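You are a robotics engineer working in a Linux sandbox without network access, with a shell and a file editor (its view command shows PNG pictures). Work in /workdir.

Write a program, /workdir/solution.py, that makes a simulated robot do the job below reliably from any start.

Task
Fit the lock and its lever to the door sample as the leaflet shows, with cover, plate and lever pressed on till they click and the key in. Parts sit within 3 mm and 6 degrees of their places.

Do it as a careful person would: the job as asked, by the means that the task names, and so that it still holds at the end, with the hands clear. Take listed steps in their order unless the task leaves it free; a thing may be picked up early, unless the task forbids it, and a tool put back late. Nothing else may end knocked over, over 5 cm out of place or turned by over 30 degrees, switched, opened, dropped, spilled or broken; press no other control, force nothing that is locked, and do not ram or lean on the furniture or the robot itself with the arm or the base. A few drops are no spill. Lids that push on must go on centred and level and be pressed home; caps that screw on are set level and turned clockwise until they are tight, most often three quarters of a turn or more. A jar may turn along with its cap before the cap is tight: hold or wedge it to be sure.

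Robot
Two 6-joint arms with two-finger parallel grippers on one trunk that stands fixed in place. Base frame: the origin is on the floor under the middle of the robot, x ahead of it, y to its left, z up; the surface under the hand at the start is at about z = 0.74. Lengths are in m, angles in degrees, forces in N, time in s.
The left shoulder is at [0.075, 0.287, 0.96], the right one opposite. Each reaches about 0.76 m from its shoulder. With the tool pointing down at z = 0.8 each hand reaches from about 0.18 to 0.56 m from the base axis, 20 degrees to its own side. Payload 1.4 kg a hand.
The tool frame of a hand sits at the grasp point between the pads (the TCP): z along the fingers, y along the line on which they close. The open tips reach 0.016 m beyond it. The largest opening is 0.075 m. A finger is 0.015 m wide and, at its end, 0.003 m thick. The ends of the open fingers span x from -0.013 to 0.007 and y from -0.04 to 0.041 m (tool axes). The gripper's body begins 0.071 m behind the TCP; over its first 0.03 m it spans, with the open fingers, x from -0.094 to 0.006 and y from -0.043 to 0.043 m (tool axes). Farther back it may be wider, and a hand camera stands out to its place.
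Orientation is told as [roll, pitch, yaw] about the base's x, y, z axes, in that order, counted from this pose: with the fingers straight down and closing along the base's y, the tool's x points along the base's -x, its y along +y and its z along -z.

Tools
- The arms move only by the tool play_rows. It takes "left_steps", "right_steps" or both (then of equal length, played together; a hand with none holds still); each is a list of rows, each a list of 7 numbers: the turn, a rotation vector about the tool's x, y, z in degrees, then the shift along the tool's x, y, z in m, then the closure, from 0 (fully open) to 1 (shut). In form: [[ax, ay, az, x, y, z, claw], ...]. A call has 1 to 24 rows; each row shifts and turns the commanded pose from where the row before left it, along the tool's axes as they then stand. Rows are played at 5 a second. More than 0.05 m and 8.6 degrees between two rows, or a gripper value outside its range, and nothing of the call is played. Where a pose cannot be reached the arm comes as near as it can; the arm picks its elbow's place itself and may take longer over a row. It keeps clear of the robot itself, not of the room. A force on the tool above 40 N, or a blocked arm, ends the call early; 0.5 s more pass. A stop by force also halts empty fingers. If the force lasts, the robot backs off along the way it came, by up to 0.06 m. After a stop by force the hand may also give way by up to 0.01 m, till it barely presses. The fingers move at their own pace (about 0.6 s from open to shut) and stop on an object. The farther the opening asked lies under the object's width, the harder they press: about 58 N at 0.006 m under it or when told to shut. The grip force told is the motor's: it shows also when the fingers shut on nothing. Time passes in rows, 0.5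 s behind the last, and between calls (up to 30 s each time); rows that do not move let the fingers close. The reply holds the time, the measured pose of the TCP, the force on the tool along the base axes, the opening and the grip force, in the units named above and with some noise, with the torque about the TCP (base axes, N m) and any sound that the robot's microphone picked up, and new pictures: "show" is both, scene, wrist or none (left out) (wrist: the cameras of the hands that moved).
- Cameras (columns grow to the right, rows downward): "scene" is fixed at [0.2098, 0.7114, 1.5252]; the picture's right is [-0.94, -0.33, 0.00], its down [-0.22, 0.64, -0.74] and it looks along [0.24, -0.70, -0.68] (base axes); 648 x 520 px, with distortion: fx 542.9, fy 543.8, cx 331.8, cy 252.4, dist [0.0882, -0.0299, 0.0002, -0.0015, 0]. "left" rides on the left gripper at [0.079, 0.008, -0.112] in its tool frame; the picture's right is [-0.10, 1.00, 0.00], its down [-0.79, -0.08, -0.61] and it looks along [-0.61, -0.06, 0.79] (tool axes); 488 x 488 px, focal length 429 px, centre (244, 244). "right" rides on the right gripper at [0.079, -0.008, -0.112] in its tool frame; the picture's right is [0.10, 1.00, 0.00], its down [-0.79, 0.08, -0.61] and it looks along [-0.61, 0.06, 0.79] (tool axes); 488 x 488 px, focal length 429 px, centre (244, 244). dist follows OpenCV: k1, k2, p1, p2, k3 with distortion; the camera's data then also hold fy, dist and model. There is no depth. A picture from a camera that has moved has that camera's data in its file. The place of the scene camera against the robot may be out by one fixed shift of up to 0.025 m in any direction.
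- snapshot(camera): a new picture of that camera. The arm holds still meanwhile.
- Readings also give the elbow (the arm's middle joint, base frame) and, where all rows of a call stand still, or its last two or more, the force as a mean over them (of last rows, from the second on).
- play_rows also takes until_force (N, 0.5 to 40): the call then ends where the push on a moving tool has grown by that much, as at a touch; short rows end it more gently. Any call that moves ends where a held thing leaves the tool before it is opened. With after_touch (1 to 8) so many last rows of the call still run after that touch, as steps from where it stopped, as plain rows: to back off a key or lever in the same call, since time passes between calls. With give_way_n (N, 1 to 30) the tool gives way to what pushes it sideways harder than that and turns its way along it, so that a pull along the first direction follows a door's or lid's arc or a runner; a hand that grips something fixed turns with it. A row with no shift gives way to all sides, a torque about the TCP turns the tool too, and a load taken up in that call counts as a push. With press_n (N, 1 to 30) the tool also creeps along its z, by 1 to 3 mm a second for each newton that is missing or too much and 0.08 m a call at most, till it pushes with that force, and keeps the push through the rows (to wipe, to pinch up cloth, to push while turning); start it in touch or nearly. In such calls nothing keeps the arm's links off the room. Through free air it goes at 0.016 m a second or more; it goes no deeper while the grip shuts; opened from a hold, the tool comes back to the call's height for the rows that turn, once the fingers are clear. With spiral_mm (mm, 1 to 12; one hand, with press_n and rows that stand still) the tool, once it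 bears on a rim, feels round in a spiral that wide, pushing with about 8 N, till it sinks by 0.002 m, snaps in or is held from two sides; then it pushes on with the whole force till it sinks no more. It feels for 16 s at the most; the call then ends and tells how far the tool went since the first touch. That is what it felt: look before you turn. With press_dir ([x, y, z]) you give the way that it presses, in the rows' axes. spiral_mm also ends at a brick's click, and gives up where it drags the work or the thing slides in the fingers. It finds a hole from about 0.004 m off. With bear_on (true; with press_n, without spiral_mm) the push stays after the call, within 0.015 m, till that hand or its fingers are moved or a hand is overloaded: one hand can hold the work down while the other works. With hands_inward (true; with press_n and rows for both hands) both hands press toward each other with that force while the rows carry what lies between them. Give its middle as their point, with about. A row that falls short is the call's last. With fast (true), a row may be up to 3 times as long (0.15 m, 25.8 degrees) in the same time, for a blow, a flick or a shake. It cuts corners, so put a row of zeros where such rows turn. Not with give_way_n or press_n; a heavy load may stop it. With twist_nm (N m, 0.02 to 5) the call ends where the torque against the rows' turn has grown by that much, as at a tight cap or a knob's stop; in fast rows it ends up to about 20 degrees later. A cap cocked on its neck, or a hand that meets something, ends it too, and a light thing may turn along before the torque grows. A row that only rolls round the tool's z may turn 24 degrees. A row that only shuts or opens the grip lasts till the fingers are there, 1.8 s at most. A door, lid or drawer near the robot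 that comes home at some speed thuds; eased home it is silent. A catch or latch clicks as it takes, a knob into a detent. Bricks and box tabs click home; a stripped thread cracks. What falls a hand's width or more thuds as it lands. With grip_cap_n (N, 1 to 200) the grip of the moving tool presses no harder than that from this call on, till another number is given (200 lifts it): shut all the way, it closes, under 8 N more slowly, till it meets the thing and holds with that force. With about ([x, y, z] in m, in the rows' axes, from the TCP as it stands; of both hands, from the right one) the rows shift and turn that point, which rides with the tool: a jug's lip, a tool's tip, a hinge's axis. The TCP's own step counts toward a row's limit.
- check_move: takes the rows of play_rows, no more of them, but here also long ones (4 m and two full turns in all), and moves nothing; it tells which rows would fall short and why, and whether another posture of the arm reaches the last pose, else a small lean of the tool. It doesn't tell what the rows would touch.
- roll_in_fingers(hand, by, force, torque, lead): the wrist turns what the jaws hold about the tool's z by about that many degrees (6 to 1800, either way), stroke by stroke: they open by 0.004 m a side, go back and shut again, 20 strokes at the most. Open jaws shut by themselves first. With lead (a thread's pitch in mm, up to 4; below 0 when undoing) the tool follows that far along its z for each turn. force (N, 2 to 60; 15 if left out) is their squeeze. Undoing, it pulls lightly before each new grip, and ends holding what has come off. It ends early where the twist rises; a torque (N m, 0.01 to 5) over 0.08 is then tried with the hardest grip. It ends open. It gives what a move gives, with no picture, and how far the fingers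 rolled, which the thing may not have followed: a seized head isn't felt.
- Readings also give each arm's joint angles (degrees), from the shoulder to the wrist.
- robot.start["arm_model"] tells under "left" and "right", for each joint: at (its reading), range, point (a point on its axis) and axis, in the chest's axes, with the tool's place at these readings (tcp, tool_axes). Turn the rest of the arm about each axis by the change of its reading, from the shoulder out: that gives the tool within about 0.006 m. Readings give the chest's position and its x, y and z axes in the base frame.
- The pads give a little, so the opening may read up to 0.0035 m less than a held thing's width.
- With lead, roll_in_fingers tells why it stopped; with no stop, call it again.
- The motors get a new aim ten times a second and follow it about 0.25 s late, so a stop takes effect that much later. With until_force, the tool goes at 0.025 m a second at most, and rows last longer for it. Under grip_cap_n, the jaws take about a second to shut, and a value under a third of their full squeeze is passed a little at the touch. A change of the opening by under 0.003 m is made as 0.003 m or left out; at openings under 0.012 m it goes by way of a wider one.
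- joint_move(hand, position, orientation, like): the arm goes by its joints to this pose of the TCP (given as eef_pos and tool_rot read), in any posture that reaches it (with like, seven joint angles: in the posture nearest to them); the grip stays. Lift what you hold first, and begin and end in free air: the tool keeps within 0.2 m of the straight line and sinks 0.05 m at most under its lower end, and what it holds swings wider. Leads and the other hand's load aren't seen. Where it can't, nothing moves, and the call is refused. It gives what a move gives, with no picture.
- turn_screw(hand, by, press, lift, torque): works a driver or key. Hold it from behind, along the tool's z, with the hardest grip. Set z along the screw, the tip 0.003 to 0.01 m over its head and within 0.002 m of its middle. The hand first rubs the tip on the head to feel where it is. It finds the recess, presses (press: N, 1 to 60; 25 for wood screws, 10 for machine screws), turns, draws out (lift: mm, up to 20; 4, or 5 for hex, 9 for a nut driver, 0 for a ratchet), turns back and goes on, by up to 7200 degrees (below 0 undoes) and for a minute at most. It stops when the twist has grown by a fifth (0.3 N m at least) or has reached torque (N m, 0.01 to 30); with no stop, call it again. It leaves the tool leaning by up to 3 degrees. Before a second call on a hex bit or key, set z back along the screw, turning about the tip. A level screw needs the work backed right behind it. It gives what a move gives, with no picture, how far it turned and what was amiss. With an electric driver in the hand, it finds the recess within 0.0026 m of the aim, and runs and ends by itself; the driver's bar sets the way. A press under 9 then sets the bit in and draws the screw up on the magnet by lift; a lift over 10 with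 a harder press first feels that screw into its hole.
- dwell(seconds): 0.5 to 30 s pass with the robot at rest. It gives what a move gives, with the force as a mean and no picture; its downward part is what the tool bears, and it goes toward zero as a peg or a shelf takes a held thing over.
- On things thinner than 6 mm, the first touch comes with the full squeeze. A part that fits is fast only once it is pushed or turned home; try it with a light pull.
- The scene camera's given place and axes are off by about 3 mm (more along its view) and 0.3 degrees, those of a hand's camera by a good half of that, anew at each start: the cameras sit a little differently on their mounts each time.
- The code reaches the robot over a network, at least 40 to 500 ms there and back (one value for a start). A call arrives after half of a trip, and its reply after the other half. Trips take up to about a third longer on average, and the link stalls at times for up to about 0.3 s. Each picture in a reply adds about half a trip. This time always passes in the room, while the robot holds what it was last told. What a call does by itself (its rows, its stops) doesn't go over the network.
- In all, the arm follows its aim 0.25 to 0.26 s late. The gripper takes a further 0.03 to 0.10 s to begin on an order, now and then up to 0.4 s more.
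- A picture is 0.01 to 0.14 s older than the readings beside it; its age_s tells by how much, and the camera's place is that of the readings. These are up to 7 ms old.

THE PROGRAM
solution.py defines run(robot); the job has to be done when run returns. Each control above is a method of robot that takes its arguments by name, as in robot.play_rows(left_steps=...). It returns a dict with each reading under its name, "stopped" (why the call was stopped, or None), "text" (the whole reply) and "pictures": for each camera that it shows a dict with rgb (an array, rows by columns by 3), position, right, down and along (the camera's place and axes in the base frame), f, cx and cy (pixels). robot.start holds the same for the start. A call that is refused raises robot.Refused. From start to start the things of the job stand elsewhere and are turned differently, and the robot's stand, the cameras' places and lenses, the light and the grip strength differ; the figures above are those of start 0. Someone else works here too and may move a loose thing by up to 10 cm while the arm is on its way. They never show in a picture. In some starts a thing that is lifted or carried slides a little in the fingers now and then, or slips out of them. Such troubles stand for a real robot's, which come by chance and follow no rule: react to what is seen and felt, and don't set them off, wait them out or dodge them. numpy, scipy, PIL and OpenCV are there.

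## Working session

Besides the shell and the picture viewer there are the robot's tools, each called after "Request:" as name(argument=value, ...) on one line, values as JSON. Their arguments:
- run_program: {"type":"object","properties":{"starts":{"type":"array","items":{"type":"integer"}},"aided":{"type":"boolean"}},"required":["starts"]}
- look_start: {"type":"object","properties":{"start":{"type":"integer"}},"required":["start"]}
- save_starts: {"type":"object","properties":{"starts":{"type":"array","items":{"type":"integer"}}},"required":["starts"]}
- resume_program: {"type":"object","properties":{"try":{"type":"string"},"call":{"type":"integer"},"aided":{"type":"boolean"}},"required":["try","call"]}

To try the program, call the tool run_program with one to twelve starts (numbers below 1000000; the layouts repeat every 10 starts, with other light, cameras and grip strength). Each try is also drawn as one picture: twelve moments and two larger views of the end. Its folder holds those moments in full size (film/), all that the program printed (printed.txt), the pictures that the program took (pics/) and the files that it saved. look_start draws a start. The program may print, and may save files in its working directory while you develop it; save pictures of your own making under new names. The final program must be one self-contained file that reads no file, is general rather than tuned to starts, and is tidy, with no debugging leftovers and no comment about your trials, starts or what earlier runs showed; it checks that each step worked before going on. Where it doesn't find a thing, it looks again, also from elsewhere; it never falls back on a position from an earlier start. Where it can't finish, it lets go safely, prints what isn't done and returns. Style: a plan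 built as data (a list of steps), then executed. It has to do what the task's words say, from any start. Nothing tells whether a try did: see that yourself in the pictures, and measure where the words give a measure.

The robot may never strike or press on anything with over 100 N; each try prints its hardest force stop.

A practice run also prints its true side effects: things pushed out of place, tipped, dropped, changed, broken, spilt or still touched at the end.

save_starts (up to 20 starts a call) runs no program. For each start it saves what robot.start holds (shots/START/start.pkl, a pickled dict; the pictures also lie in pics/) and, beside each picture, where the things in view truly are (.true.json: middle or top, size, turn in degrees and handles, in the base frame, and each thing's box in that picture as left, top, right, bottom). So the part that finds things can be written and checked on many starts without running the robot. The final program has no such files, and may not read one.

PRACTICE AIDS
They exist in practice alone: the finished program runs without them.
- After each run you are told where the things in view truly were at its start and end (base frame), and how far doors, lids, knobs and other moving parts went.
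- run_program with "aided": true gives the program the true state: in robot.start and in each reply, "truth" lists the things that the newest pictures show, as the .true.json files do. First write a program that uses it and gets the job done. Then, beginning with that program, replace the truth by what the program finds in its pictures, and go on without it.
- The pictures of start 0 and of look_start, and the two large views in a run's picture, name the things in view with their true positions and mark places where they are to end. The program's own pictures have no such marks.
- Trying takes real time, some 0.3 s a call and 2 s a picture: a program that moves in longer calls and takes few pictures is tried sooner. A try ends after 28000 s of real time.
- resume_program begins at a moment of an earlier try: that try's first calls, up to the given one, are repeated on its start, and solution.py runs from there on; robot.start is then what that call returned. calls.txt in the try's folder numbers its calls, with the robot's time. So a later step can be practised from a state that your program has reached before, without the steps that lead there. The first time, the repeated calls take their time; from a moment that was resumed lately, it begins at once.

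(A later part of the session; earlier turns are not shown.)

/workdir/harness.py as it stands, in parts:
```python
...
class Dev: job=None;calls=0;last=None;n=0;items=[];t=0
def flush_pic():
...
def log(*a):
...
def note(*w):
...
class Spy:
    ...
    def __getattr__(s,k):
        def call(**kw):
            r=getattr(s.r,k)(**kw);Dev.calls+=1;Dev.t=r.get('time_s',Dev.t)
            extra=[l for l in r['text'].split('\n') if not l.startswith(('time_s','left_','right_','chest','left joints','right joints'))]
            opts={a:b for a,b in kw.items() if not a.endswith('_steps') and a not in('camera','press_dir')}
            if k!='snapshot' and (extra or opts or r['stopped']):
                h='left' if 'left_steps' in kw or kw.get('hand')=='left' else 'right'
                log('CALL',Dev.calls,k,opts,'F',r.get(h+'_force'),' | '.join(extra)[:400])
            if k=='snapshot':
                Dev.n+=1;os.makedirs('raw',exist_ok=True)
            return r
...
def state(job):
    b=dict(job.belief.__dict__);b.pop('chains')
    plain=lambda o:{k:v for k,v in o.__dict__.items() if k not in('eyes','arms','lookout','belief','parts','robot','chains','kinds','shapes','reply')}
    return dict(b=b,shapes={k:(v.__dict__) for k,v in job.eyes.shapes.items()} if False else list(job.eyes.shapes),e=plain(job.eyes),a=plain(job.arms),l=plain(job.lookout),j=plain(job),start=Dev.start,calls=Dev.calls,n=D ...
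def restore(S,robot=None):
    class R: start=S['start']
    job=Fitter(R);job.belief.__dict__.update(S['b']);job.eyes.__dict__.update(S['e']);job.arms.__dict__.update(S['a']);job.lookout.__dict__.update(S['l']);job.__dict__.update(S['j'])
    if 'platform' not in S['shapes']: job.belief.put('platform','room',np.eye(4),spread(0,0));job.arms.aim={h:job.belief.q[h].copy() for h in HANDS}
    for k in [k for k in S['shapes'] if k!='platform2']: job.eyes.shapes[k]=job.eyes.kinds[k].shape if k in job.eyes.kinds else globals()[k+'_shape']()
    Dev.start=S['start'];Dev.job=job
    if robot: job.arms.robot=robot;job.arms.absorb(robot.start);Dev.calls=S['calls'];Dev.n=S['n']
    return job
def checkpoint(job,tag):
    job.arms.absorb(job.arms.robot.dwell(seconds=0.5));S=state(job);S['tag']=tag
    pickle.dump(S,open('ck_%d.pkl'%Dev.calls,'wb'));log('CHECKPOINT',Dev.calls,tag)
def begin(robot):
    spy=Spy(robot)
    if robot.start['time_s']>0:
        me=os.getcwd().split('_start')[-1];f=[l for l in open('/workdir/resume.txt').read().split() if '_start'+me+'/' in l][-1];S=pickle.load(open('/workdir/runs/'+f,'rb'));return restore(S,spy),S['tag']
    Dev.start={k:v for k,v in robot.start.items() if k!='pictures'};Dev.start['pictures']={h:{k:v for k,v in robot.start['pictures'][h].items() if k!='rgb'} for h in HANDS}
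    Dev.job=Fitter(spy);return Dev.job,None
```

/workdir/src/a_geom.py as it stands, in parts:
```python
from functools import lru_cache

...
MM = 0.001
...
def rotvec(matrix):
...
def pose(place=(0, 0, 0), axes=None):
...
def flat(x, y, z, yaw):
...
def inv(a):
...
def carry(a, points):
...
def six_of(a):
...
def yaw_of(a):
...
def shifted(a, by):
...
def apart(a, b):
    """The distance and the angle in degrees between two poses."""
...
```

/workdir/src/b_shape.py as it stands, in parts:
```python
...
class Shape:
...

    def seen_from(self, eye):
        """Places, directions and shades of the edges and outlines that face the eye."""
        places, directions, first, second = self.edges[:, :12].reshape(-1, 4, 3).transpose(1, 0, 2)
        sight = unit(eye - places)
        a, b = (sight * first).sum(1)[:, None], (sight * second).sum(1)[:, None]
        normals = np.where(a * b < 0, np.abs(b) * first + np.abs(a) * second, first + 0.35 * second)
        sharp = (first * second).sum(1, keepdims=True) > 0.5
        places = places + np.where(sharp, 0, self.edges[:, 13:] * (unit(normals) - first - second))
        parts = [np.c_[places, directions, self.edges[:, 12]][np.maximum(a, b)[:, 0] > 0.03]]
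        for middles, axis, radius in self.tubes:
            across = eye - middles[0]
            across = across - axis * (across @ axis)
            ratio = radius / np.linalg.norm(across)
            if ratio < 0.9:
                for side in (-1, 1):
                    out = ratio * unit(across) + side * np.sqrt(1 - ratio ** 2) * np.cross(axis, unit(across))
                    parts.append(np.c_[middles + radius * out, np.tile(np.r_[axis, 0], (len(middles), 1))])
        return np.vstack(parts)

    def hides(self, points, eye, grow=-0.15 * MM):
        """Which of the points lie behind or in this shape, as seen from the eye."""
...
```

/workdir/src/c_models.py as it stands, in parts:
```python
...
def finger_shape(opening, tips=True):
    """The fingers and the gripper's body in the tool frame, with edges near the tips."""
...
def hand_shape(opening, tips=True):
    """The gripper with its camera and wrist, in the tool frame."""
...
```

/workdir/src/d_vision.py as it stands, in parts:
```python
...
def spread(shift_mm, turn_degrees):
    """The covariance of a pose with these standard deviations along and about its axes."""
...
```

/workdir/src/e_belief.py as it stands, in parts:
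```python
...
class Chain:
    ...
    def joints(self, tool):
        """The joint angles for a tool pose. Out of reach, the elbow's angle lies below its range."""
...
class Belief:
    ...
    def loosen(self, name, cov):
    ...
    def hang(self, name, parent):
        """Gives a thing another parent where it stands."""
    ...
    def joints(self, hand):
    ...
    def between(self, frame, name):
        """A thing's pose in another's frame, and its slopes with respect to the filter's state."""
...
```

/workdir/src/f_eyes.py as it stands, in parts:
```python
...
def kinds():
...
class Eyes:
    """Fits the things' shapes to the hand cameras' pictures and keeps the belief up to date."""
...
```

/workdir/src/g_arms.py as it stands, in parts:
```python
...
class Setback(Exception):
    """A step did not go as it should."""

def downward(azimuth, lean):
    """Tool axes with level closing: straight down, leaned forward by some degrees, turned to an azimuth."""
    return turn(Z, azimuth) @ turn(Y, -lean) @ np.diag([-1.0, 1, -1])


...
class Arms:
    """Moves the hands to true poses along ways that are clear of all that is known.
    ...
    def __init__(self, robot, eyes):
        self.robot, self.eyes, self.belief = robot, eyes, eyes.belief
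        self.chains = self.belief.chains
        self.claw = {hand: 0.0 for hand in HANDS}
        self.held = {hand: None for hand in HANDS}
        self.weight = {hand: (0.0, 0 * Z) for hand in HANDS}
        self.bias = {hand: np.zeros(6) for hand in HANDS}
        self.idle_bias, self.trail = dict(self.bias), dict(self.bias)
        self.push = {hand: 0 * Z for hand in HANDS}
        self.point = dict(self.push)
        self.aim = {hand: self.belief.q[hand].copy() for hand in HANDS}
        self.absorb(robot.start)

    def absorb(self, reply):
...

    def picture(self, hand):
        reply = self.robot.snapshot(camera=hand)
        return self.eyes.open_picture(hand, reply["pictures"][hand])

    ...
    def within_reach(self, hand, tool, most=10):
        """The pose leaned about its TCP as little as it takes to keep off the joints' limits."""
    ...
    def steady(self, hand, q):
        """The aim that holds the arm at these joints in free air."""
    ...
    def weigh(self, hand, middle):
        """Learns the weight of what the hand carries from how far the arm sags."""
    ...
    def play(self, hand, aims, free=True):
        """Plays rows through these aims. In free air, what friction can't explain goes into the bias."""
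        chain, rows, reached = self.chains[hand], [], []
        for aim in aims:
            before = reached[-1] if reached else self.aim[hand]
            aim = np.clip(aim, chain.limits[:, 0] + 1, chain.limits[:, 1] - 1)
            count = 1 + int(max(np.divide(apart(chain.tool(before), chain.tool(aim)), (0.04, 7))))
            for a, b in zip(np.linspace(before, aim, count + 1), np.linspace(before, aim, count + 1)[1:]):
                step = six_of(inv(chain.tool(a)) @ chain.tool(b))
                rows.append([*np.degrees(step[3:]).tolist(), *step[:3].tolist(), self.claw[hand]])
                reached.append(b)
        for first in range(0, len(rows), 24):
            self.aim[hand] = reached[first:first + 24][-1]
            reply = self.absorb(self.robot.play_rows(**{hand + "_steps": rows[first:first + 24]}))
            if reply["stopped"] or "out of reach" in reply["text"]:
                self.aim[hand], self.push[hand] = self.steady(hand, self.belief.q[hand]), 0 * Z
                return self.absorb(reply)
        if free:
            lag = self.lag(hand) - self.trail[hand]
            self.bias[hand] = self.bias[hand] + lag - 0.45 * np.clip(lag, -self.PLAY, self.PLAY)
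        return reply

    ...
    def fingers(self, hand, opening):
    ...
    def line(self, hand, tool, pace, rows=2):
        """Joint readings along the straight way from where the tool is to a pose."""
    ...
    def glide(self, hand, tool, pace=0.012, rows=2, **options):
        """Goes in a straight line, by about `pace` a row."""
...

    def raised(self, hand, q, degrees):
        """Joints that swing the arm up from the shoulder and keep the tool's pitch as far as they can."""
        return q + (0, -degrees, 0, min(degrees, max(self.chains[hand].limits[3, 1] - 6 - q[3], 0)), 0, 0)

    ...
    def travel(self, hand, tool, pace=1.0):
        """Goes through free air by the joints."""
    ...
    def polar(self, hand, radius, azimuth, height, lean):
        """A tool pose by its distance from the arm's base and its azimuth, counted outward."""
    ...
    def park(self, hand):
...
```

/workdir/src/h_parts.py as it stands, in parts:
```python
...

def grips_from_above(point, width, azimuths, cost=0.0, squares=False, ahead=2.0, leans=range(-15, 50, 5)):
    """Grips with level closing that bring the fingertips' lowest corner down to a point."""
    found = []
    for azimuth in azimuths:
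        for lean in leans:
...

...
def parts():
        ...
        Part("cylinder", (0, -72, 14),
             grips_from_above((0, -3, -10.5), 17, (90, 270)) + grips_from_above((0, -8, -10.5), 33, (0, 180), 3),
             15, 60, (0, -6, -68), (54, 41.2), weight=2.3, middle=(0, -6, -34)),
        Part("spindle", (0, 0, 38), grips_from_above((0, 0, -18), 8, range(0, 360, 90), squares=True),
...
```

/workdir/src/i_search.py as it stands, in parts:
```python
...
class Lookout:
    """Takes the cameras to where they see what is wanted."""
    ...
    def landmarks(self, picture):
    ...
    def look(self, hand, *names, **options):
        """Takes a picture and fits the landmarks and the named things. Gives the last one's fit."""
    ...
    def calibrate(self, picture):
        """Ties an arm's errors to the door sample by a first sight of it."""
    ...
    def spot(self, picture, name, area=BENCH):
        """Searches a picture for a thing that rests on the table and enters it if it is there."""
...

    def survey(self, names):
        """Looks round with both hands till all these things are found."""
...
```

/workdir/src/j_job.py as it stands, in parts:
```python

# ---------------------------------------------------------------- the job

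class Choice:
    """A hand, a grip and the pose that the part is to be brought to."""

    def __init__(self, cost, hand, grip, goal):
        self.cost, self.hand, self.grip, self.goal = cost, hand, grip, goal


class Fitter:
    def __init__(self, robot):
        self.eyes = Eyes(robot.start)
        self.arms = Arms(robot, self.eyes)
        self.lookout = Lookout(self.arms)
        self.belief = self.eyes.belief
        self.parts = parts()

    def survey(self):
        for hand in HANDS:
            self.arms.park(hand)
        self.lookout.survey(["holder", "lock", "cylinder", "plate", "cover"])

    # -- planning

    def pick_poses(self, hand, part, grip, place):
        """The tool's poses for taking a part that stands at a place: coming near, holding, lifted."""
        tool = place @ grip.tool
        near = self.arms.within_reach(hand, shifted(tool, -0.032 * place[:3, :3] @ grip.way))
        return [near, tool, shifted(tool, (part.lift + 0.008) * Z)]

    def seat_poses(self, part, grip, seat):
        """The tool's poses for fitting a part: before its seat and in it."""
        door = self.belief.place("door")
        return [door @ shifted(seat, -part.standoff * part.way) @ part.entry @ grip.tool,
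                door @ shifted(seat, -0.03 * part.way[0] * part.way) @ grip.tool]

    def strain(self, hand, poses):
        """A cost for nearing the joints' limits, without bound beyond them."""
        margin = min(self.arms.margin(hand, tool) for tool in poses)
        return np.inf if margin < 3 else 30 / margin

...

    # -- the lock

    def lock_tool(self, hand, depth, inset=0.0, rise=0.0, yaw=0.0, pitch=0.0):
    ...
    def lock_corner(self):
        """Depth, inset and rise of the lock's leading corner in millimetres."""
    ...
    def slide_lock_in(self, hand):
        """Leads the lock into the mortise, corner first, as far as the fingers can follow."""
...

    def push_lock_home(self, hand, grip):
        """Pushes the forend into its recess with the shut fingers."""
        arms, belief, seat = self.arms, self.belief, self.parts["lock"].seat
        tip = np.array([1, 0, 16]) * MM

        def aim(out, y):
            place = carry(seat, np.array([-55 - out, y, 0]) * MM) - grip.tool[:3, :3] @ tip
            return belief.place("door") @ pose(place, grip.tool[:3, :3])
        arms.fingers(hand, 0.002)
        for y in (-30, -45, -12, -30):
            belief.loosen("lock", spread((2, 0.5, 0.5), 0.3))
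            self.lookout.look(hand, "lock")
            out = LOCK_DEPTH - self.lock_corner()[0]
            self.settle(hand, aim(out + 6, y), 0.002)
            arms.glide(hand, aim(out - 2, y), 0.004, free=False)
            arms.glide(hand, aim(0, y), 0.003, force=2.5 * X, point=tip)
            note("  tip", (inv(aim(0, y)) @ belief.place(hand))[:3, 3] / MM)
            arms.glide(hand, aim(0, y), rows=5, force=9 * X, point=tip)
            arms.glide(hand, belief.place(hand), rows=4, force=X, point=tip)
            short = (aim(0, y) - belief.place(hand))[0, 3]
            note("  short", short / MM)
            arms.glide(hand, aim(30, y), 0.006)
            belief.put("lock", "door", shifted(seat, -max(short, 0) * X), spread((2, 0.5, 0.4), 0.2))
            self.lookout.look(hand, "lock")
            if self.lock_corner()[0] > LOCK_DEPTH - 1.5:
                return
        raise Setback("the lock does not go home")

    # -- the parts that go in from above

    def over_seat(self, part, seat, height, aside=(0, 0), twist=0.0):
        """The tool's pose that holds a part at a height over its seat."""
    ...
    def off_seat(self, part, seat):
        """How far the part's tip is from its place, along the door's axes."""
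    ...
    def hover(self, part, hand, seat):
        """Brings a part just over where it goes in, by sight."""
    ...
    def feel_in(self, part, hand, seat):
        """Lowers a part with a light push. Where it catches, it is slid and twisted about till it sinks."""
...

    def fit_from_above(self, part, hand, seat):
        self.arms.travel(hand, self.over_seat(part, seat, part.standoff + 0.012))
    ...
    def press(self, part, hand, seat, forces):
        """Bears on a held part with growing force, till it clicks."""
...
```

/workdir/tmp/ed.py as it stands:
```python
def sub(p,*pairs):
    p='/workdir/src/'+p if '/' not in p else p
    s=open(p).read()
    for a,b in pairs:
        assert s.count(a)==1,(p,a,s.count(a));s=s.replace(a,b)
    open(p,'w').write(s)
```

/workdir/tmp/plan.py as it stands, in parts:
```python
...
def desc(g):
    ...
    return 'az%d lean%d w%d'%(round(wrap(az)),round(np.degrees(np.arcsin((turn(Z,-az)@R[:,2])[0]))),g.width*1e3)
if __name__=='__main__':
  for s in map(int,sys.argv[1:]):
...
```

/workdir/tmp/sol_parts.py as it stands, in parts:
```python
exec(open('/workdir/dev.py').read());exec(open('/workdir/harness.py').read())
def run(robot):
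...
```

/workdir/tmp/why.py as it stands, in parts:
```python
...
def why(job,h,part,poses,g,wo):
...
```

```bash
cd /workdir; cp -r src tmp/src_ctx4; python - <<'E'
exec(open('/workdir/tmp/ed.py').read())
sub('g_arms.py',
('''def downward(''','''class Missing(Setback):
    """A thing is not where it was believed to be."""


def downward('''),
('''        self.held = {hand: None for hand in HANDS}
''','''        self.held = {hand: None for hand in HANDS}
        self.width = {hand: 0.0 for hand in HANDS}
        self.clicks = 0
'''),
('''    def picture(self, hand):''','''    def send(self, hand, rows, **options):
        """Plays rows, counts the clicks that are heard and makes sure that what was held is still there."""
        reply = self.absorb(self.robot.play_rows(**{hand + "_steps": rows}, **options))
        heard = " ".join(line for line in reply["text"].splitlines() if line.startswith("heard"))
        self.clicks += "snap" in heard or "click" in heard
        if reply["stopped"] or "out of reach" in reply["text"]:
            self.aim[hand], self.push[hand] = self.steady(hand, self.belief.q[hand]), 0 * Z
            self.absorb(reply)
        name = self.held[hand]
        if name and ("left the tool" in (reply["stopped"] or "") or self.eyes.opening[hand] < 0.4 * self.width[hand]):
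            self.release(hand, "table")
            raise Missing("the %s slipped out of the fingers" % name)
        return reply

    def release(self, hand, parent):
        """Takes note that the hand no longer bears what it held."""
        self.belief.hang(self.held[hand], parent)
        self.held[hand], self.width[hand] = None, 0.0
        self.weight[hand], self.bias[hand] = (0.0, 0 * Z), self.idle_bias[hand]

    def picture(self, hand):'''),
('''            reply = self.absorb(self.robot.play_rows(**{hand + "_steps": rows[first:first + 24]}))
            if reply["stopped"] or "out of reach" in reply["text"]:
                self.aim[hand], self.push[hand] = self.steady(hand, self.belief.q[hand]), 0 * Z
                return self.absorb(reply)
''','''            reply = self.send(hand, rows[first:first + 24])
            if reply["stopped"] or "out of reach" in reply["text"]:
                return reply
'''),
('''    def raised(self''','''    def admits(self, hand, tool, room=0.01):
        """Whether the open hand reaches a pose and has this much room there."""
        bodies = self.bodies(hand, self.chains[hand].joints(tool), self.OPEN, self.load(hand))
        return self.margin(hand, tool) > 3 and self.room(bodies, self.obstacles(hand), limit=room) >= room

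    def up(self):
        return self.belief.place("table")[:3, 2]

    def raised(self'''))
sub('b_shape.py',('''    def seen_from(''','''    def unshaded(self):
        """A copy whose holes may look light or dark."""
        other = copy(self)
        other.edges = self.edges * (np.arange(14) != 12)
        return other

    def seen_from('''))
sub('a_geom.py',('from functools','from copy import copy\nfrom functools'))
s=open('/workdir/src/i_search.py').read()
s=s[:s.index("    def survey(self, names):")]+'''    def scan(self, hand, view, names, area=BENCH):
        """Takes a picture from a viewpoint and searches it for those of the things that are not yet found."""
        self.arms.park(HANDS[hand == "left"])
        self.arms.travel(hand, view)
        picture = self.arms.picture(hand)
        if hand in self.calibrated:
            self.landmarks(picture)
        else:
            self.calibrate(picture)
        for name in names if hand in self.calibrated else ():
            if name not in self.eyes.shapes:
                self.spot(picture, name, area)
            elif name != "holder":
                self.eyes.see(picture, name, quality=0.55, count=self.eyes.kinds[name].least[1])

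    def survey(self, names):
        """Looks round with both hands till all these things are found."""
        for views in (self.SURVEY, self.FARTHER, self.SURVEY):
            for hand in HANDS[::-1]:
                for view in views:
                    if len(self.calibrated) == 2 and all(name in self.eyes.shapes for name in names):
                        return
                    self.scan(hand, self.arms.polar(hand, *view), names)
        missing = [name for name in ("door", *names) if name not in self.eyes.shapes]
        if missing or len(self.calibrated) < 2:
            raise Setback("could not find the " + ", ".join(missing or ["door"]))

    def sights(self, hand, tool, points):
        """How well the hand's camera would see each of these points from a pose of the tool."""
        mount = self.belief.local[hand + " camera"]
        seen, eye = carry(inv(tool @ mount), points), (tool @ mount)[:3, 3]
        free = (np.abs(seen[:, :2]).max(1) < 0.48 * seen[:, 2]) & (seen[:, 2] > 0.1)
        free &= ~finger_shape(Arms.OPEN).hides(carry(inv(tool), points), mount[:3, 3], 0.006)
        for shape, place in self.arms.obstacles(hand):
            free &= ~shape.hides(carry(inv(place), points), carry(inv(place), eye))
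        return free * np.minimum(0.3 / np.linalg.norm(seen, axis=1), 1) ** 3

    def find_again(self, name):
        """Searches for a thing round where it was, from the viewpoints that show most, and then everywhere."""
        x, y = self.belief.between("table", name)[0][:2, 3]
        for key in [name] + [key for key in ON_HOLDER if self.belief.parent[key] == name]:
            self.eyes.shapes.pop(key, None)
        steps = np.arange(-0.1, 0.11, 0.025)
        points = carry(self.belief.place("table"), [(x + dx, y + dy, 0.02) for dx in steps for dy in steps])
        views = [(hand, self.arms.polar(hand, *view)) for hand in HANDS for view in self.SURVEY + self.FARTHER]
        sights = [self.sights(*view, points) for view in views]
        unseen = np.ones(len(points))
        for _ in range(6):
            best = int(np.argmax(np.dot(sights, unseen)))
            unseen *= 1 - 0.8 * sights[best]
            sights[best] = 0 * unseen
            self.scan(*views[best], [name], (x - 0.16, x + 0.16, y - 0.16, y + 0.16))
            if name in self.eyes.shapes:
                return
        self.survey([name])
'''
open('/workdir/src/i_search.py','w').write(s)
E
cat > src/j_plan.py <<'E'


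# ---------------------------------------------------------------- choosing hands and grips

class Choice:
    """A hand, a grip and the pose that the part is to be brought to."""

    def __init__(self, cost, hand, grip, goal):
        self.cost, self.hand, self.grip, self.goal = cost, hand, grip, goal


class Planner:
    STANDS = ("holder", "rest")
    FITTED = ("door", "rose", "cover", "plate", "cylinder")

    def __init__(self, arms):
        self.arms, self.eyes, self.belief = arms, arms.eyes, arms.belief

    def pick_poses(self, hand, part, grip, place):
        """The tool's poses for taking a part that stands at a place: coming near, holding, lifted."""
        tool = place @ grip.tool
        near = self.arms.within_reach(hand, shifted(tool, -0.032 * place[:3, :3] @ grip.way))
        return [near, tool, shifted(tool, (part.lift + 0.008) * Z)]

    def seat_poses(self, part, grip, seat):
        """The tool's poses for fitting a part: before its seat and in it."""
        door = self.belief.place("door")
        return [door @ shifted(seat, -part.standoff * part.way) @ part.entry @ grip.tool,
                door @ shifted(seat, -0.03 * part.way[0] * part.way) @ grip.tool]

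    def strain(self, hand, poses):
        """A cost for nearing the joints' limits, without bound beyond them."""
        margin = min(self.arms.margin(hand, tool) for tool in poses)
        return np.inf if margin < 3 else 30 / margin

    def bodies(self, hand, part, grip, tool):
        """The gripper, the forearm and the part at a pose of the tool."""
        load = self.eyes.shapes[part.name], inv(grip.tool)
        return self.arms.bodies(hand, self.arms.chains[hand].joints(tool), grip.width + part.slack, load)

    def crowding(self, hand, part, grip, poses, support, without=()):
        """A cost for coming near other things, without bound at a touch. The fingertips may near the support."""
        arms = self.arms
        support = [name for name in support if self.belief.parent.get(name) in ("table", "door") and name != part.name
                   and (name in ("door", *self.STANDS) or self.belief.parent[name] == "door")]
        obstacles = arms.obstacles(hand, (part.name, *support, *without))
        supports = [(self.eyes.shapes[name], self.belief.place(name)) for name in support if name in self.eyes.shapes]
        loose = [(self.eyes.shapes[name], self.belief.place(name)) for name in self.loose() if name not in (part.name, *without)]
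        opening = round((grip.width + part.slack) / 0.002) * 0.002
        least = 0.015
        for tool in poses:
            gripper, forearm, load = self.bodies(hand, part, grip, tool)
            least = arms.room([(hand_shape(opening, False), tool), forearm], supports, limit=least - 0.002) + 0.002
            least = arms.room([gripper, forearm], obstacles, False, least)
            least = arms.room([load], loose, False, least)
            if least < 0.004:
                return np.inf
        return 0.05 / least

    def loose(self):
        """The small parts that stand on the table."""
        return [name for name in ("cylinder", "plate", "cover") if name in self.eyes.shapes and self.belief.parent[name] == "table"]

    def choose(self, part, place, without=()):
        """The best way to bring a part from a place straight to its seat, or None."""
        options = []
        for hand in HANDS:
            for grip in part.grips:
                cost = grip.cost + self.strain(hand, [place @ grip.tool])
                if cost < np.inf:
                    cost = grip.cost + self.strain(hand, self.pick_poses(hand, part, grip, place))
                for spin in part.turns if cost < np.inf else ():
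                    seat = part.seat @ flat(0, 0, 0, spin)
                    options.append(Choice(cost + self.strain(hand, self.seat_poses(part, grip, seat)), hand, grip, seat))
        best = Choice(np.inf, None, None, None)
        for option in sorted(options, key=lambda option: option.cost):
            if option.cost + 6.5 >= best.cost:
                break
            hand, grip = option.hand, option.grip
            option.cost += self.crowding(hand, part, grip, self.pick_poses(hand, part, grip, place), self.STANDS, without)
            if option.cost < best.cost:
                option.cost += self.crowding(hand, part, grip, self.seat_poses(part, grip, option.goal), self.FITTED, without)
            best = min(best, option, key=lambda choice: choice.cost)
        return best if best.hand else None

    def swept(self, part, choice):
        """The shapes of arm and part at the poses that a choice leads through."""
        hand, grip = choice.hand, choice.grip
        poses = self.pick_poses(hand, part, grip, self.belief.place(part.name)) + self.seat_poses(part, grip, choice.goal)
        return [body for tool in poses for body in self.bodies(hand, part, grip, tool)]

    def best_grips(self, part, poses_of, support, most=16):
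        """The cheapest hands and grips that manage the poses which a function gives for each."""
        ranked = sorted(((grip.cost + self.strain(hand, poses_of(hand, grip)), hand, grip) for hand in HANDS
                         for grip in part.grips), key=lambda entry: entry[0])
        found = []
        for cost, hand, grip in ranked:
            if cost < np.inf and sum(entry[1] == hand for entry in found) < most:
                cost += self.crowding(hand, part, grip, poses_of(hand, grip), support)
                found += [(cost, hand, grip)] * (cost < np.inf)
        return found

    def detour(self, part, avoid=()):
        """The best way to stand a part on a free spot of the table from which it can be fitted, or None."""
        place, table = self.belief.place(part.name), self.belief.place("table")
        firsts = self.best_grips(part, lambda hand, grip: self.pick_poses(hand, part, grip, place), self.STANDS)
        seconds = self.best_grips(part, lambda hand, grip: self.seat_poses(part, grip, part.seat), self.FITTED, 4)
        shape, resting = self.eyes.shapes[part.name], self.eyes.kinds[part.name].resting
        obstacles = self.arms.obstacles(None, [part.name]) + list(avoid)
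        options = []
        for x in np.arange(0.28, 0.47, 0.045):
            for y in np.arange(-0.3, 0.31, 0.06):
                room = self.arms.room([(shape, table @ flat(x, y, 0, 0) @ resting)], obstacles, False, 0.07)
                for yaw in range(0, 360, 20) if room > 0.035 and firsts and seconds else ():
                    goal = flat(x, y, 0, yaw) @ resting
                    first, second = (min(((cost + self.strain(hand, [table @ goal @ grip.tool]), hand, grip)
                                          for cost, hand, grip in group), key=lambda entry: entry[0]) for group in (firsts, seconds))
                    cost = first[0] + second[0] + 0.2 / room + 5 * apart(table @ goal, place)[0]
                    options.append(Choice(cost, *first[1:], goal))
        for option in sorted(options, key=lambda option: option.cost)[:25]:
            poses = self.pick_poses(option.hand, part, option.grip, table @ option.goal)
            cost = option.cost + self.strain(option.hand, poses) + self.crowding(option.hand, part, option.grip, poses, ())
            if cost < np.inf and self.choose(part, table @ option.goal):
                return option
        return None
E
python - <<'E'
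s=open('/workdir/src/j_job.py').read()
a=s.index("    # -- the lock\n");b=s.index("    def push_lock_home")
c=s.index("    # -- the parts that go in from above");d=s.index("    def fit_from_above")
new='''

# ---------------------------------------------------------------- the job

class Fitter:
    ATTEMPTS = 7

    def __init__(self, robot):
        self.eyes = Eyes(robot.start)
        self.arms = Arms(robot, self.eyes)
        self.lookout = Lookout(self.arms)
        self.planner = Planner(self.arms)
        self.belief = self.eyes.belief
        self.parts = parts()

    def survey(self, *names):
        for hand in HANDS:
            self.arms.park(hand)
        self.lookout.survey(names)

    def fit(self, name):
        """Fetches a part and fits it. What has gone missing is searched for, and the step is begun again."""
        part = self.parts[name]
        for attempt in range(self.ATTEMPTS):
            try:
                choice = self.make_way(part)
                self.take(part, choice)
                mark("held " + name, choice)
                self.put_in(part, choice)
                return
            except Missing as trouble:
                note("MISSING", trouble)
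                self.recover()
        raise Setback("the %s could not be fetched" % name)

    def put_in(self, part, choice):
        if part.name == "lock":
            self.slide_lock_in(choice.hand)
            self.let_go(part, choice, "door")
            self.push_lock_home(choice.hand, choice.grip)
        else:
            self.fit_from_above(part, choice.hand, choice.goal)
            self.let_go(part, choice, "door")
            self.check_seat(part, choice)

    def recover(self):
        hand, name = self.busy
        self.arms.claw[hand] = 0.0
        self.arms.glide(hand, self.arms.within_reach(hand, shifted(self.belief.place(hand), 0.03 * Z), 20))
        self.lookout.find_again("holder" if self.belief.parent[name] == "holder" else name)

    def make_way(self, part):
        """Gives a way to fit a part. If need be, things in its way or the part itself are stood elsewhere first."""
        planner = self.planner
        for _ in range(4):
            place = self.belief.place(part.name)
            choice = planner.choose(part, place)
            if choice:
                return choice
            others = [name for name in planner.loose() if name != part.name]
            choice = planner.choose(part, place, others)
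            avoid = planner.swept(part, choice) if choice else []
            if choice:
                name = min(others, key=lambda key: self.arms.room(avoid, [(self.eyes.shapes[key], self.belief.place(key))], False))
            else:
                name = part.name
            detour = name in planner.loose() and planner.detour(self.parts[name], avoid)
            if not detour:
                break
            self.take(self.parts[name], detour)
            self.set_down(self.parts[name], detour)
        raise Setback("no hand can bring the %s to its place" % part.name)

    # -- taking and letting go

    def settle(self, hand, aim, tolerance, point=0 * Z, tries=8):
        """Corrects the tool's pose till one of its points is within a tolerance along each of its axes."""
        for _ in range(tries):
            off = inv(aim) @ self.belief.place(hand)
            note("  settle", (carry(off, point) - point) / MM, np.degrees(rotvec(off)))
            if (np.abs(carry(off, point) - point) < tolerance).all() and np.abs(rotvec(off)).max() < np.radians(1.2):
                return True
            self.arms.glide(hand, aim, 0.006)
        return False

    def watch(self, hand, name):
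        """Looks at a thing that may have shifted a little."""
        if not self.lookout.look(hand, name, doubts=(spread(0.5, 0.3), spread(2.5, 2), spread((7, 7, 4), (2, 2, 7)))):
            raise Missing("the %s is not where it was" % name)

    def take(self, part, choice):
        arms, belief, name, hand, grip = self.arms, self.belief, part.name, choice.hand, choice.grip
        note("TAKE", name, hand, choice.cost, grip.tool[:3, 2] * 10, grip.width)

        def aim(back=0.0):
            return arms.within_reach(hand, belief.place(name) @ shifted(grip.tool, -back * grip.way), 10 if back else 0)
        self.busy = hand, name
        arms.park(HANDS[hand == "left"])
        arms.claw[hand] = max(0, 1 - (grip.width + part.slack) / arms.OPEN)
        for back in [back for back in (0.085, 0.065) if arms.admits(hand, aim(back))][:1] + [0.028]:
            arms.travel(hand, aim(back))
            self.watch(hand, name)
        arms.glide(hand, aim(0.016), 0.006)
        arms.glide(hand, aim(0.005), 0.006)
        self.settle(hand, aim(), 1.5 * grip.tolerance)
        self.watch(hand, name)
        self.settle(hand, aim(), grip.tolerance)
        arms.idle_bias[hand] = arms.bias[hand]
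        width = arms.fingers(hand, 0)[hand + "_gripper_width"]
        note("closed", width / MM, grip.width / MM)
        if not max(grip.width - 0.006, 0.4 * grip.width) < width < grip.width + 0.004:
            arms.fingers(hand, grip.width + part.slack)
            raise Missing("the fingers did not close on the %s" % name)
        belief.hang(name, hand)
        belief.loosen(name, spread(1.5, 2))
        self.eyes.shapes[name] = self.eyes.shapes[name].unshaded()
        middle = carry(belief.local[name], part.middle)
        arms.held[hand], arms.width[hand], arms.weight[hand] = name, width, (part.weight, middle)
        arms.glide(hand, shifted(belief.place(hand), (part.lift + 0.008) * arms.up()), 0.006)
        note("weight", arms.weigh(hand, middle))
        self.lookout.look(hand, name)
        note("in hand", six_of(inv(grip.tool) @ belief.between(name, hand)[0]))

    def let_go(self, part, choice, parent):
        """Eases the arm, opens the fingers and draws them back."""
        arms, belief, hand = self.arms, self.belief, choice.hand
        arms.release(hand, parent)
        arms.glide(hand, belief.place(hand), rows=4, free=False)
        arms.fingers(hand, choice.grip.width + part.slack)
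        way = belief.place(part.name)[:3, :3] @ choice.grip.way
        arms.glide(hand, arms.within_reach(hand, shifted(belief.place(hand), -0.032 * way)), 0.006)

    def set_down(self, part, choice):
        arms, belief, hand, name = self.arms, self.belief, choice.hand, part.name

        def aim(height):
            return belief.place("table") @ shifted(choice.goal, height * Z) @ inv(belief.local[name])
        arms.travel(hand, aim(0.02))
        self.lookout.look(hand, name)
        self.settle(hand, aim(0.008), 0.002)
        arms.glide(hand, aim(-0.002), 0.002, force=-(2 + part.weight) * Z, point=carry(belief.local[name], part.tip))
        self.let_go(part, choice, "table")
        place = belief.local[name]
        belief.put(name, "table", flat(*place[:2, 3], 0, yaw_of(place)) @ self.eyes.kinds[name].resting, spread((3, 3, 0.4), (0.1, 0.1, 3)))
        self.watch(hand, name)

'''+s[a:b]+'''    def push_lock_home(self, hand, grip):
        """Pushes the forend into its recess with the shut fingers."""
        arms, belief, seat = self.arms, self.belief, self.parts["lock"].seat
        tip = np.array([1, 0, 16]) * MM

        def aim(out, y):
            place = carry(seat, np.array([-55 - out, y, 0]) * MM) - grip.tool[:3, :3] @ tip
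            return belief.place("door") @ pose(place, grip.tool[:3, :3])
        arms.fingers(hand, 0.002)
        for y in (-30, -45, -12, -30):
            belief.loosen("lock", spread((2, 0.5, 0.5), 0.3))
            self.lookout.look(hand, "lock")
            out = LOCK_DEPTH - self.lock_corner()[0]
            self.settle(hand, aim(out + 6, y), 0.002)
            arms.glide(hand, aim(out - 2, y), 0.004, free=False)
            arms.glide(hand, aim(0, y), 0.003, force=2.5 * X, point=tip)
            note("  tip", (inv(aim(0, y)) @ belief.place(hand))[:3, 3] / MM)
            arms.glide(hand, aim(0, y), rows=5, force=9 * X, point=tip)
            arms.glide(hand, belief.place(hand), rows=4, force=X, point=tip)
            short = (aim(0, y) - belief.place(hand))[0, 3]
            note("  short", short / MM)
            arms.glide(hand, aim(30, y), 0.006)
            belief.put("lock", "door", shifted(seat, -max(short, 0) * X), spread((2, 0.5, 0.4), 0.2))
            self.lookout.look(hand, "lock")
            if short < 0.002 and self.lock_corner()[0] > LOCK_DEPTH - 3.5:
                belief.put("lock", "door", seat, spread(0.3, 0.1))
                return
        raise Setback("the lock does not go home")

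'''+s[c:d]+'''    def press(self, part, hand, seat):
        """Bears on a held part with growing force, till it clicks if it is one that does."""
        point, clicks = carry(self.belief.local[part.name], part.middle * (0, 0, 1)), self.arms.clicks
        for force in (5, 9, 13, 17, 21, 25) if part.snap else (3,):
            height = self.off_seat(part, seat)[2]
            self.arms.glide(hand, self.over_seat(part, seat, height - 0.001), rows=4, force=-force * self.arms.up(), point=point)
            note("  press", force, apart(self.arms.chains[hand].tool(self.arms.aim[hand]), self.arms.chains[hand].tool(self.belief.q[hand])))
            if self.arms.clicks > clicks:
                return True
        return not part.snap

    def fit_from_above(self, part, hand, seat):
        self.arms.travel(hand, self.over_seat(part, seat, part.standoff + 0.012))
        for _ in range(3):
            clicks = self.arms.clicks
            self.hover(part, hand, seat)
            if self.feel_in(part, hand, seat) and (self.arms.clicks > clicks or self.press(part, hand, seat)):
                return
            self.arms.glide(hand, self.belief.place(hand), rows=5, free=False)
            self.arms.glide(hand, self.over_seat(part, seat, part.standoff + 0.004), 0.004)
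            self.belief.loosen(part.name, spread(1, 2))
        raise Setback("the %s does not go in" % part.name)

    def check_seat(self, part, choice):
        """Looks whether a part that was let go sits in its place."""
        self.belief.put(part.name, "door", choice.goal, spread((0.4, 0.4, 3), (0.5, 0.5, 2)))
        seen = self.lookout.look(choice.hand, part.name)
        if not seen or self.off_seat(part, choice.goal)[2] > 0.003:
            raise Setback("the %s does not sit in its place" % part.name)


def mark(*what):
    pass
'''
open('/workdir/src/k_job.py','w').write(new)
import os;os.remove('/workdir/src/j_job.py')
E
python - <<'E'
exec(open('/workdir/tmp/ed.py').read())
sub('/workdir/harness.py',("'kinds','shapes','reply')","'kinds','shapes','reply','planner')"),
("def checkpoint(job,tag):\n    job.arms.absorb(job.arms.robot.dwell(seconds=0.5));S=state(job);S['tag']=tag",
"def mark(tag,choice=None): checkpoint(Dev.job,tag,choice)\ndef checkpoint(job,tag,choice=None):\n    job.arms.absorb(job.arms.robot.dwell(seconds=0.5));S=state(job);S['tag']=tag;S['choice']=choice and (choice.hand,[i for i,g in enumerate(job.parts[tag[5:]].grips) if g is choice.grip][0],choice.goal)"),
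("return restore(S,spy),S['tag']","job=restore(S,spy);c=S.get('choice');Dev.choice=c and Choice(0,c[0],job.parts[S['tag'][5:]].grips[c[1]],c[2]);return job,S['tag']"),
("    Dev.start=S['start'];Dev.job=job\n","    for k in job.eyes.shapes:\n        if k in job.parts and job.belief.parent[k] not in('table','holder'): job.eyes.shapes[k]=job.eyes.shapes[k].unshaded()\n    Dev.start=S['start'];Dev.job=job\n"),
("if not l.startswith(('time_s',","if not l.startswith(('stops so far','time_s',") )
E
cat > solution.py <<'E'
exec(open('/workdir/dev.py').read());exec(open('/workdir/harness.py').read())
def run(robot):
  job,tag=begin(robot);A=job.arms;B=job.belief
  names=list(job.parts)
  try:
   if tag is None:
    job.survey("holder","lock","cylinder","plate","cover");checkpoint(job,'survey');tag='survey'
   if tag.startswith('held'):
    tag=tag[5:];job.put_in(job.parts[tag],Dev.choice);checkpoint(job,tag)
   for name in names[(names.index(tag)+1 if tag in names else 0):]:
    job.fit(name);checkpoint(job,name)
   for h in HANDS: A.park(h)
   log('DONE')
  except Setback as e: log('SETBACK',e)
  finally: flush_pic()
E
cp solution.py tmp/sol_dev.py
cat > tmp/plan2.py <<'E'
exec(open('/workdir/tmp/plan.py').read().split("if __name__")[0])
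TC={0:(.426,.176),1:(.338,-.006),2:(.571,.201),3:(.458,.278),4:(.40,.372),5:(.465,.17)}
for s in map(int,sys.argv[1:]):
    job=load(s);B=job.belief;print('\nL',s,end=' ')
    if s%10 in TC: B.local['cover']=flat(*TC[s%10],0,0)@job.eyes.kinds['cover'].resting
    def take(part,c): print('[move',part.name,c.hand,desc(c.grip),(B.place(part.name)[:2,3]*1e3).round(),'->',(c.goal[:2,3]*1e3).round(),end='] ')
    def sd(part,c): B.local[part.name]=c.goal
    job.take=take;job.set_down=sd
    for name,part in job.parts.items():
        t=time.time()
        try: c=job.make_way(part);print('|',name[:4],c.hand[0],'%.0f'%c.cost,desc(c.grip),'%.0fs'%(time.time()-t),end=' ')
        except Setback as e: print('|',e,end=' ')
        B.put(name,'door',part.seat,spread(0,0))
E
(python tmp/plan2.py 21 28 20 > tmp/o1 2>&1 & python tmp/plan2.py 22 26 24 25 > tmp/o2 2>&1; wait); cat tmp/o1 tmp/o2
```

```text
L 21 | lock l 18 az-90 lean0 w20 1s | cyli r 17 az0 lean25 w33 0s | spin r 13 az0 lean35 w8 0s | rose r 13 az15 lean35 w50 0s | cove r 13 az45 lean35 w54 2s Traceback (most recent call last):
  File "/workdir/tmp/plan2.py", line 11, in <module>
    try: c=job.make_way(part);print('|',name[:4],c.hand[0],'%.0f'%c.cost,desc(c.grip),'%.0fs'%(time.time()-t),end=' ')
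           ~~~~~~~~~~~~^^^^^^
  File "/workdir/src/k_job.py", line 67, in make_way
    detour = name in planner.loose() and planner.detour(self.parts[name], avoid)
                                         ~~~~~~~~~~~~~~^^^^^^^^^^^^^^^^^^^^^^^^^
  File "/workdir/src/j_plan.py", line 106, in detour
    firsts = self.best_grips(part, lambda hand, grip: self.pick_poses(hand, part, grip, place), self.STANDS)
  File "/workdir/src/j_plan.py", line 100, in best_grips
    found += [(cost, hand, grip)] * (cost < np.inf)
             ~~~~~~~~~~~~~~~~~~~~~^~~~~~~~~~~~~~~~~
TypeError: can't multiply sequence by non-int of type 'numpy.bool'

L 22 | lock l 34 az-90 lean-12 w20 0s Traceback (most recent call last):
  File "/workdir/tmp/plan2.py", line 11, in <module>
    try: c=job.make_way(part);print('|',name[:4],c.hand[0],'%.0f'%c.cost,desc(c.grip),'%.0fs'%(time.time()-t),end=' ')
           ~~~~~~~~~~~~^^^^^^
  File "/workdir/src/k_job.py", line 67, in make_way
    detour = name in planner.loose() and planner.detour(self.parts[name], avoid)
                                         ~~~~~~~~~~~~~~^^^^^^^^^^^^^^^^^^^^^^^^^
  File "/workdir/src/j_plan.py", line 106, in detour
    firsts = self.best_grips(part, lambda hand, grip: self.pick_poses(hand, part, grip, place), self.STANDS)
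  File "/workdir/src/j_plan.py", line 100, in best_grips
    found += [(cost, hand, grip)] * (cost < np.inf)
             ~~~~~~~~~~~~~~~~~~~~~^~~~~~~~~~~~~~~~~
TypeError: can't multiply sequence by non-int of type 'numpy.bool'
```

```bash
cd /workdir; python - <<'E'
exec(open('/workdir/tmp/ed.py').read())
sub('j_plan.py',("                found += [(cost, hand, grip)] * (cost < np.inf)\n","                if cost < np.inf:\n                    found.append((cost, hand, grip))\n"))
E
(python tmp/plan2.py 21 28 20 > tmp/o1 2>&1 & python tmp/plan2.py 22 26 24 25 > tmp/o2 2>&1; wait); cat tmp/o1 tmp/o2
```

```text
L 21 | lock l 18 az-90 lean0 w20 1s | cyli r 17 az0 lean25 w33 0s | spin r 13 az0 lean35 w8 0s | rose r 13 az15 lean35 w50 0s | cove r 13 az45 lean35 w54 2s [move plate left az-180 lean5 w54 [376. 243.] -> [280. 120.]] | plat r 12 az30 lean25 w54 3s | leve r 14 az0 lean40 w19 0s | key r 15 az0 lean30 w24 0s 
L 28 | lock l 57 az90 lean-16 w21 1s | cyli r 18 az0 lean40 w33 0s | spin r 17 az90 lean45 w8 0s | rose r 14 az15 lean45 w50 0s | cove l 14 az-150 lean45 w54 2s | plat r 14 az30 lean40 w54 0s | leve r 17 az0 lean45 w19 0s | key r 17 az0 lean40 w24 0s 
L 20 | lock l 28 az-90 lean0 w20 0s | cyli r 16 az0 lean25 w33 0s | spin r 13 az0 lean40 w8 0s | rose r 14 az15 lean40 w50 0s | cove r 14 az45 lean40 w54 2s | plat r 13 az45 lean20 w54 0s | leve r 15 az0 lean40 w19 0s | key r 15 az0 lean30 w24 0s 
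L 22 | lock l 34 az-90 lean-12 w20 0s | no hand can bring the cylinder to its place | spin r 12 az0 lean30 w8 0s | rose r 12 az15 lean30 w50 0s | cove l 15 az-60 lean40 w54 1s | plat r 12 az120 lean-5 w54 0s | leve r 14 az0 lean30 w19 0s | key r 15 az0 lean25 w24 0s 
L 26 | lock l 24 az-90 lean0 w20 0s | cyli r 16 az90 lean35 w17 0s | spin r 14 az-90 lean35 w8 0s | rose r 13 az30 lean30 w50 0s | cove r 13 az105 lean40 w54 2s | plat r 12 az30 lean25 w54 0s | leve r 14 az0 lean35 w19 0s | key r 14 az-90 lean-10 w5 0s 
L 24 | lock l 29 az-90 lean-12 w20 1s | cyli r 26 az90 lean45 w17 0s | spin r 14 az0 lean40 w8 0s | rose r 13 az15 lean35 w50 0s | cove l 15 az-45 lean45 w54 1s | plat r 17 az75 lean45 w54 0s | leve r 15 az0 lean40 w19 0s | key r 16 az0 lean30 w24 0s 
L 25 | lock l 20 az-90 lean0 w20 1s | cyli r 14 az-90 lean-10 w17 0s | spin r 13 az0 lean35 w8 0s | rose r 13 az15 lean35 w50 0s | cove l 14 az-15 lean35 w54 2s | plat r 12 az30 lean25 w54 0s | leve r 15 az0 lean45 w19 0s | key r 16 az0 lean35 w24 0s 
```

```bash
cd /workdir; cat > tmp/p3.py <<'E'
exec(open('/workdir/tmp/plan.py').read().split("if __name__")[0])
job=load(22);B=job.belief;P=job.planner;B.local['cover']=flat(.571,.201,0,0)@job.eyes.kinds['cover'].resting
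B.put('lock','door',job.parts['lock'].seat,spread(0,0));part=job.parts['cylinder'];place=B.place('cylinder');print(place[:3,3]*1e3,yaw_of(place),B.place('door')[:3,3]*1e3,B.place('holder')[:3,3]*1e3)
print([(round(c),h,desc(g)) for c,h,g in P.best_grips(part,lambda h,g:P.pick_poses(h,part,g,place),P.STANDS)])
print([(round(c),h,desc(g)) for c,h,g in P.best_grips(part,lambda h,g:P.seat_poses(part,g,part.seat),P.FITTED)])
for h in HANDS:
  for g in part.grips:
    ps=P.pick_poses(h,part,g,place)
    if P.strain(h,ps)<np.inf: print(h,desc(g),why(job,h,part,ps,g,['cylinder']))
job=load(28);B=job.belief;P=job.planner;part=job.parts['lock']
for wo in ((),P.loose()):
    c=P.choose(part,B.place('lock'),wo);print(c.cost,desc(c.grip),why(job,c.hand,part,P.seat_poses(part,c.grip,c.goal)+P.pick_poses(c.hand,part,c.grip,B.place('lock')),c.grip,['lock']),B.place('cylinder')[:3,3]*1e3,B.place('door')[:3,3]*1e3)
E
python tmp/p3.py
```

```text
[ 679. -515.  807.] -126.00000619452106 [533. -61. 806.] [ 455. -430.  769.]
[]
[(9, 'right', 'az-90 lean-15 w17'), (9, 'right', 'az-90 lean-10 w17'), (10, 'right', 'az-90 lean-5 w17'), (11, 'right', 'az0 lean25 w33'), (11, 'right', 'az90 lean35 w17'), (11, 'right', 'az0 lean20 w33'), (12, 'right', 'az90 lean40 w17'), (11, 'right', 'az90 lean30 w17'), (12, 'right', 'az0 lean30 w33'), (12, 'right', 'az90 lean45 w17'), (12, 'right', 'az0 lean35 w33'), (13, 'right', 'az0 lean40 w33'), (13, 'right', 'az90 lean25 w17'), (12, 'right', 'az-90 lean0 w17'), (13, 'right', 'az0 lean45 w33'), (13, 'right', 'az0 lean15 w33')]
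right az90 lean45 w17 {'lever0': -6}
56.68776211352756 az90 lean-16 w21 {'cylinder0': 4, 'door0': 6, 'rest0': 3, 'table': 2} [397.   4. 809.] [578.  23. 809.]
16.217638033002697 az-90 lean4 w20 {'cylinder0': -18, 'door0': 8, 'stand0': 8, 'rest0': -1, 'table': 4} [397.   4. 809.] [578.  23. 809.]
```

```bash
cd /workdir; python - <<'E'
exec(open('/workdir/tmp/ed.py').read())
sub('h_parts.py',("leans=range(-15, 50, 5)","leans=range(-15, 60, 5)"),
("grips_from_above((0, -3, -10.5), 17, (90, 270)) + grips_from_above((0, -8, -10.5), 33, (0, 180), 3),",
"grips_from_above((0, -3, -10.5), 17, (90, 270)) + grips_from_above((0, -8, -10.5), 33, (0, 180), 3)\n             + grips_from_above((0, -1, -10.5), 17, (78, 102, 258, 282), 6),"))
sub('k_job.py',('''            choice = planner.choose(part, place)
            if choice:
                return choice
            others = [name for name in planner.loose() if name != part.name]
            choice = planner.choose(part, place, others)
            avoid = planner.swept(part, choice) if choice else []
            if choice:
''','''            others = [name for name in planner.loose() if name != part.name]
            choice, unhindered = planner.choose(part, place), planner.choose(part, place, others)
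            if choice and choice.cost < unhindered.cost + 12:
                return choice
            avoid = planner.swept(part, unhindered) if unhindered else []
            if unhindered:
'''),('''            if not detour:
                break
''','''            if choice and not detour:
                return choice
            if not detour:
                break
'''))
E
(python tmp/plan2.py 28 24 > tmp/o1 2>&1 & python tmp/plan2.py 22  > tmp/o2 2>&1; wait); cat tmp/o1 tmp/o2; python tmp/p3.py | grep -v "^\[("
```

```text
L 28 [move cylinder right az-90 lean5 w17 [397.   4.] -> [ 280. -240.]] | lock l 16 az-90 lean4 w20 3s | cyli r 18 az0 lean40 w33 0s | spin r 16 az90 lean50 w8 0s | rose r 14 az15 lean45 w50 0s | cove l 14 az-150 lean45 w54 4s | plat r 14 az30 lean40 w54 1s | leve r 16 az0 lean50 w19 0s | key r 17 az0 lean40 w24 0s 
L 24 | lock l 29 az-90 lean-12 w20 1s | cyli r 23 az78 lean45 w17 0s | spin r 14 az0 lean40 w8 0s | rose r 13 az15 lean35 w50 0s | cove l 15 az-45 lean45 w54 3s | plat r 17 az75 lean45 w54 0s | leve r 15 az0 lean40 w19 0s | key r 16 az0 lean30 w24 0s 
L 22 | lock l 34 az-90 lean-12 w20 1s | no hand can bring the cylinder to its place | spin r 12 az0 lean30 w8 0s | rose r 12 az15 lean30 w50 0s | cove l 15 az-60 lean40 w54 2s | plat r 12 az120 lean-5 w54 1s | leve r 14 az0 lean30 w19 0s | key r 15 az0 lean25 w24 0s [ 679. -515.  807.] -126.00000619452106 [533. -61. 806.] [ 455. -430.  769.]
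[]
right az90 lean45 w17 {'lever0': -6}
right az90 lean50 w17 {'lever0': -7}
right az90 lean55 w17 {'lever0': -9, 'holder0': 11}
right az78 lean50 w17 {'lever0': 2}
right az78 lean55 w17 {'lever0': -2}
right az102 lean45 w17 {'lever0': -13}
right az102 lean50 w17 {'lever0': -21}
right az102 lean55 w17 {'lever0': -23, 'holder0': 11}
56.68776211352756 az90 lean-16 w21 {'cylinder0': 4, 'door0': 6, 'rest0': 3, 'table': 2} [397.   4. 809.] [578.  23. 809.]
16.217638033002697 az-90 lean4 w20 {'cylinder0': -18, 'door0': 8, 'stand0': 8, 'rest0': -1, 'table': 4} [397.   4. 809.] [578.  23. 809.]
```

```bash
cd /workdir; python - <<'E'
exec(open('/workdir/tmp/ed.py').read())
sub('h_parts.py',("(78, 102, 258, 282), 6),","(80, 100, 260, 280), 6)\n             + grips_from_above((0, 0, -9.5), 17, (72, 108, 252, 288), 12),"))
E
python tmp/plan2.py 22;  python tmp/p3.py | grep -v "^\[(" | head -20
```

```text
L 22 | lock l 34 az-90 lean-12 w20 1s | no hand can bring the cylinder to its place | spin r 12 az0 lean30 w8 0s | rose r 12 az15 lean30 w50 0s | cove l 15 az-60 lean40 w54 2s | plat r 12 az120 lean-5 w54 1s | leve r 14 az0 lean30 w19 0s | key r 15 az0 lean25 w24 0s [ 679. -515.  807.] -126.00000619452106 [533. -61. 806.] [ 455. -430.  769.]
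[]
right az90 lean45 w17 {'lever0': -6}
right az90 lean50 w17 {'lever0': -7}
right az90 lean55 w17 {'lever0': -9, 'holder0': 11}
right az80 lean50 w17 {'lever0': 0}
right az80 lean55 w17 {'lever0': -5}
right az100 lean45 w17 {'lever0': -12}
right az100 lean50 w17 {'lever0': -21}
right az100 lean55 w17 {'lever0': -21, 'holder0': 11}
right az72 lean55 w17 {'lever0': 3}
right az108 lean45 w17 {'lever0': -12}
right az108 lean50 w17 {'lever0': -21}
right az108 lean55 w17 {'lever0': -22, 'holder0': 11}
56.68776211352756 az90 lean-16 w21 {'cylinder0': 4, 'door0': 6, 'rest0': 3, 'table': 2} [397.   4. 809.] [578.  23. 809.]
16.217638033002697 az-90 lean4 w20 {'cylinder0': -18, 'door0': 8, 'stand0': 8, 'rest0': -1, 'table': 4} [397.   4. 809.] [578.  23. 809.]
```

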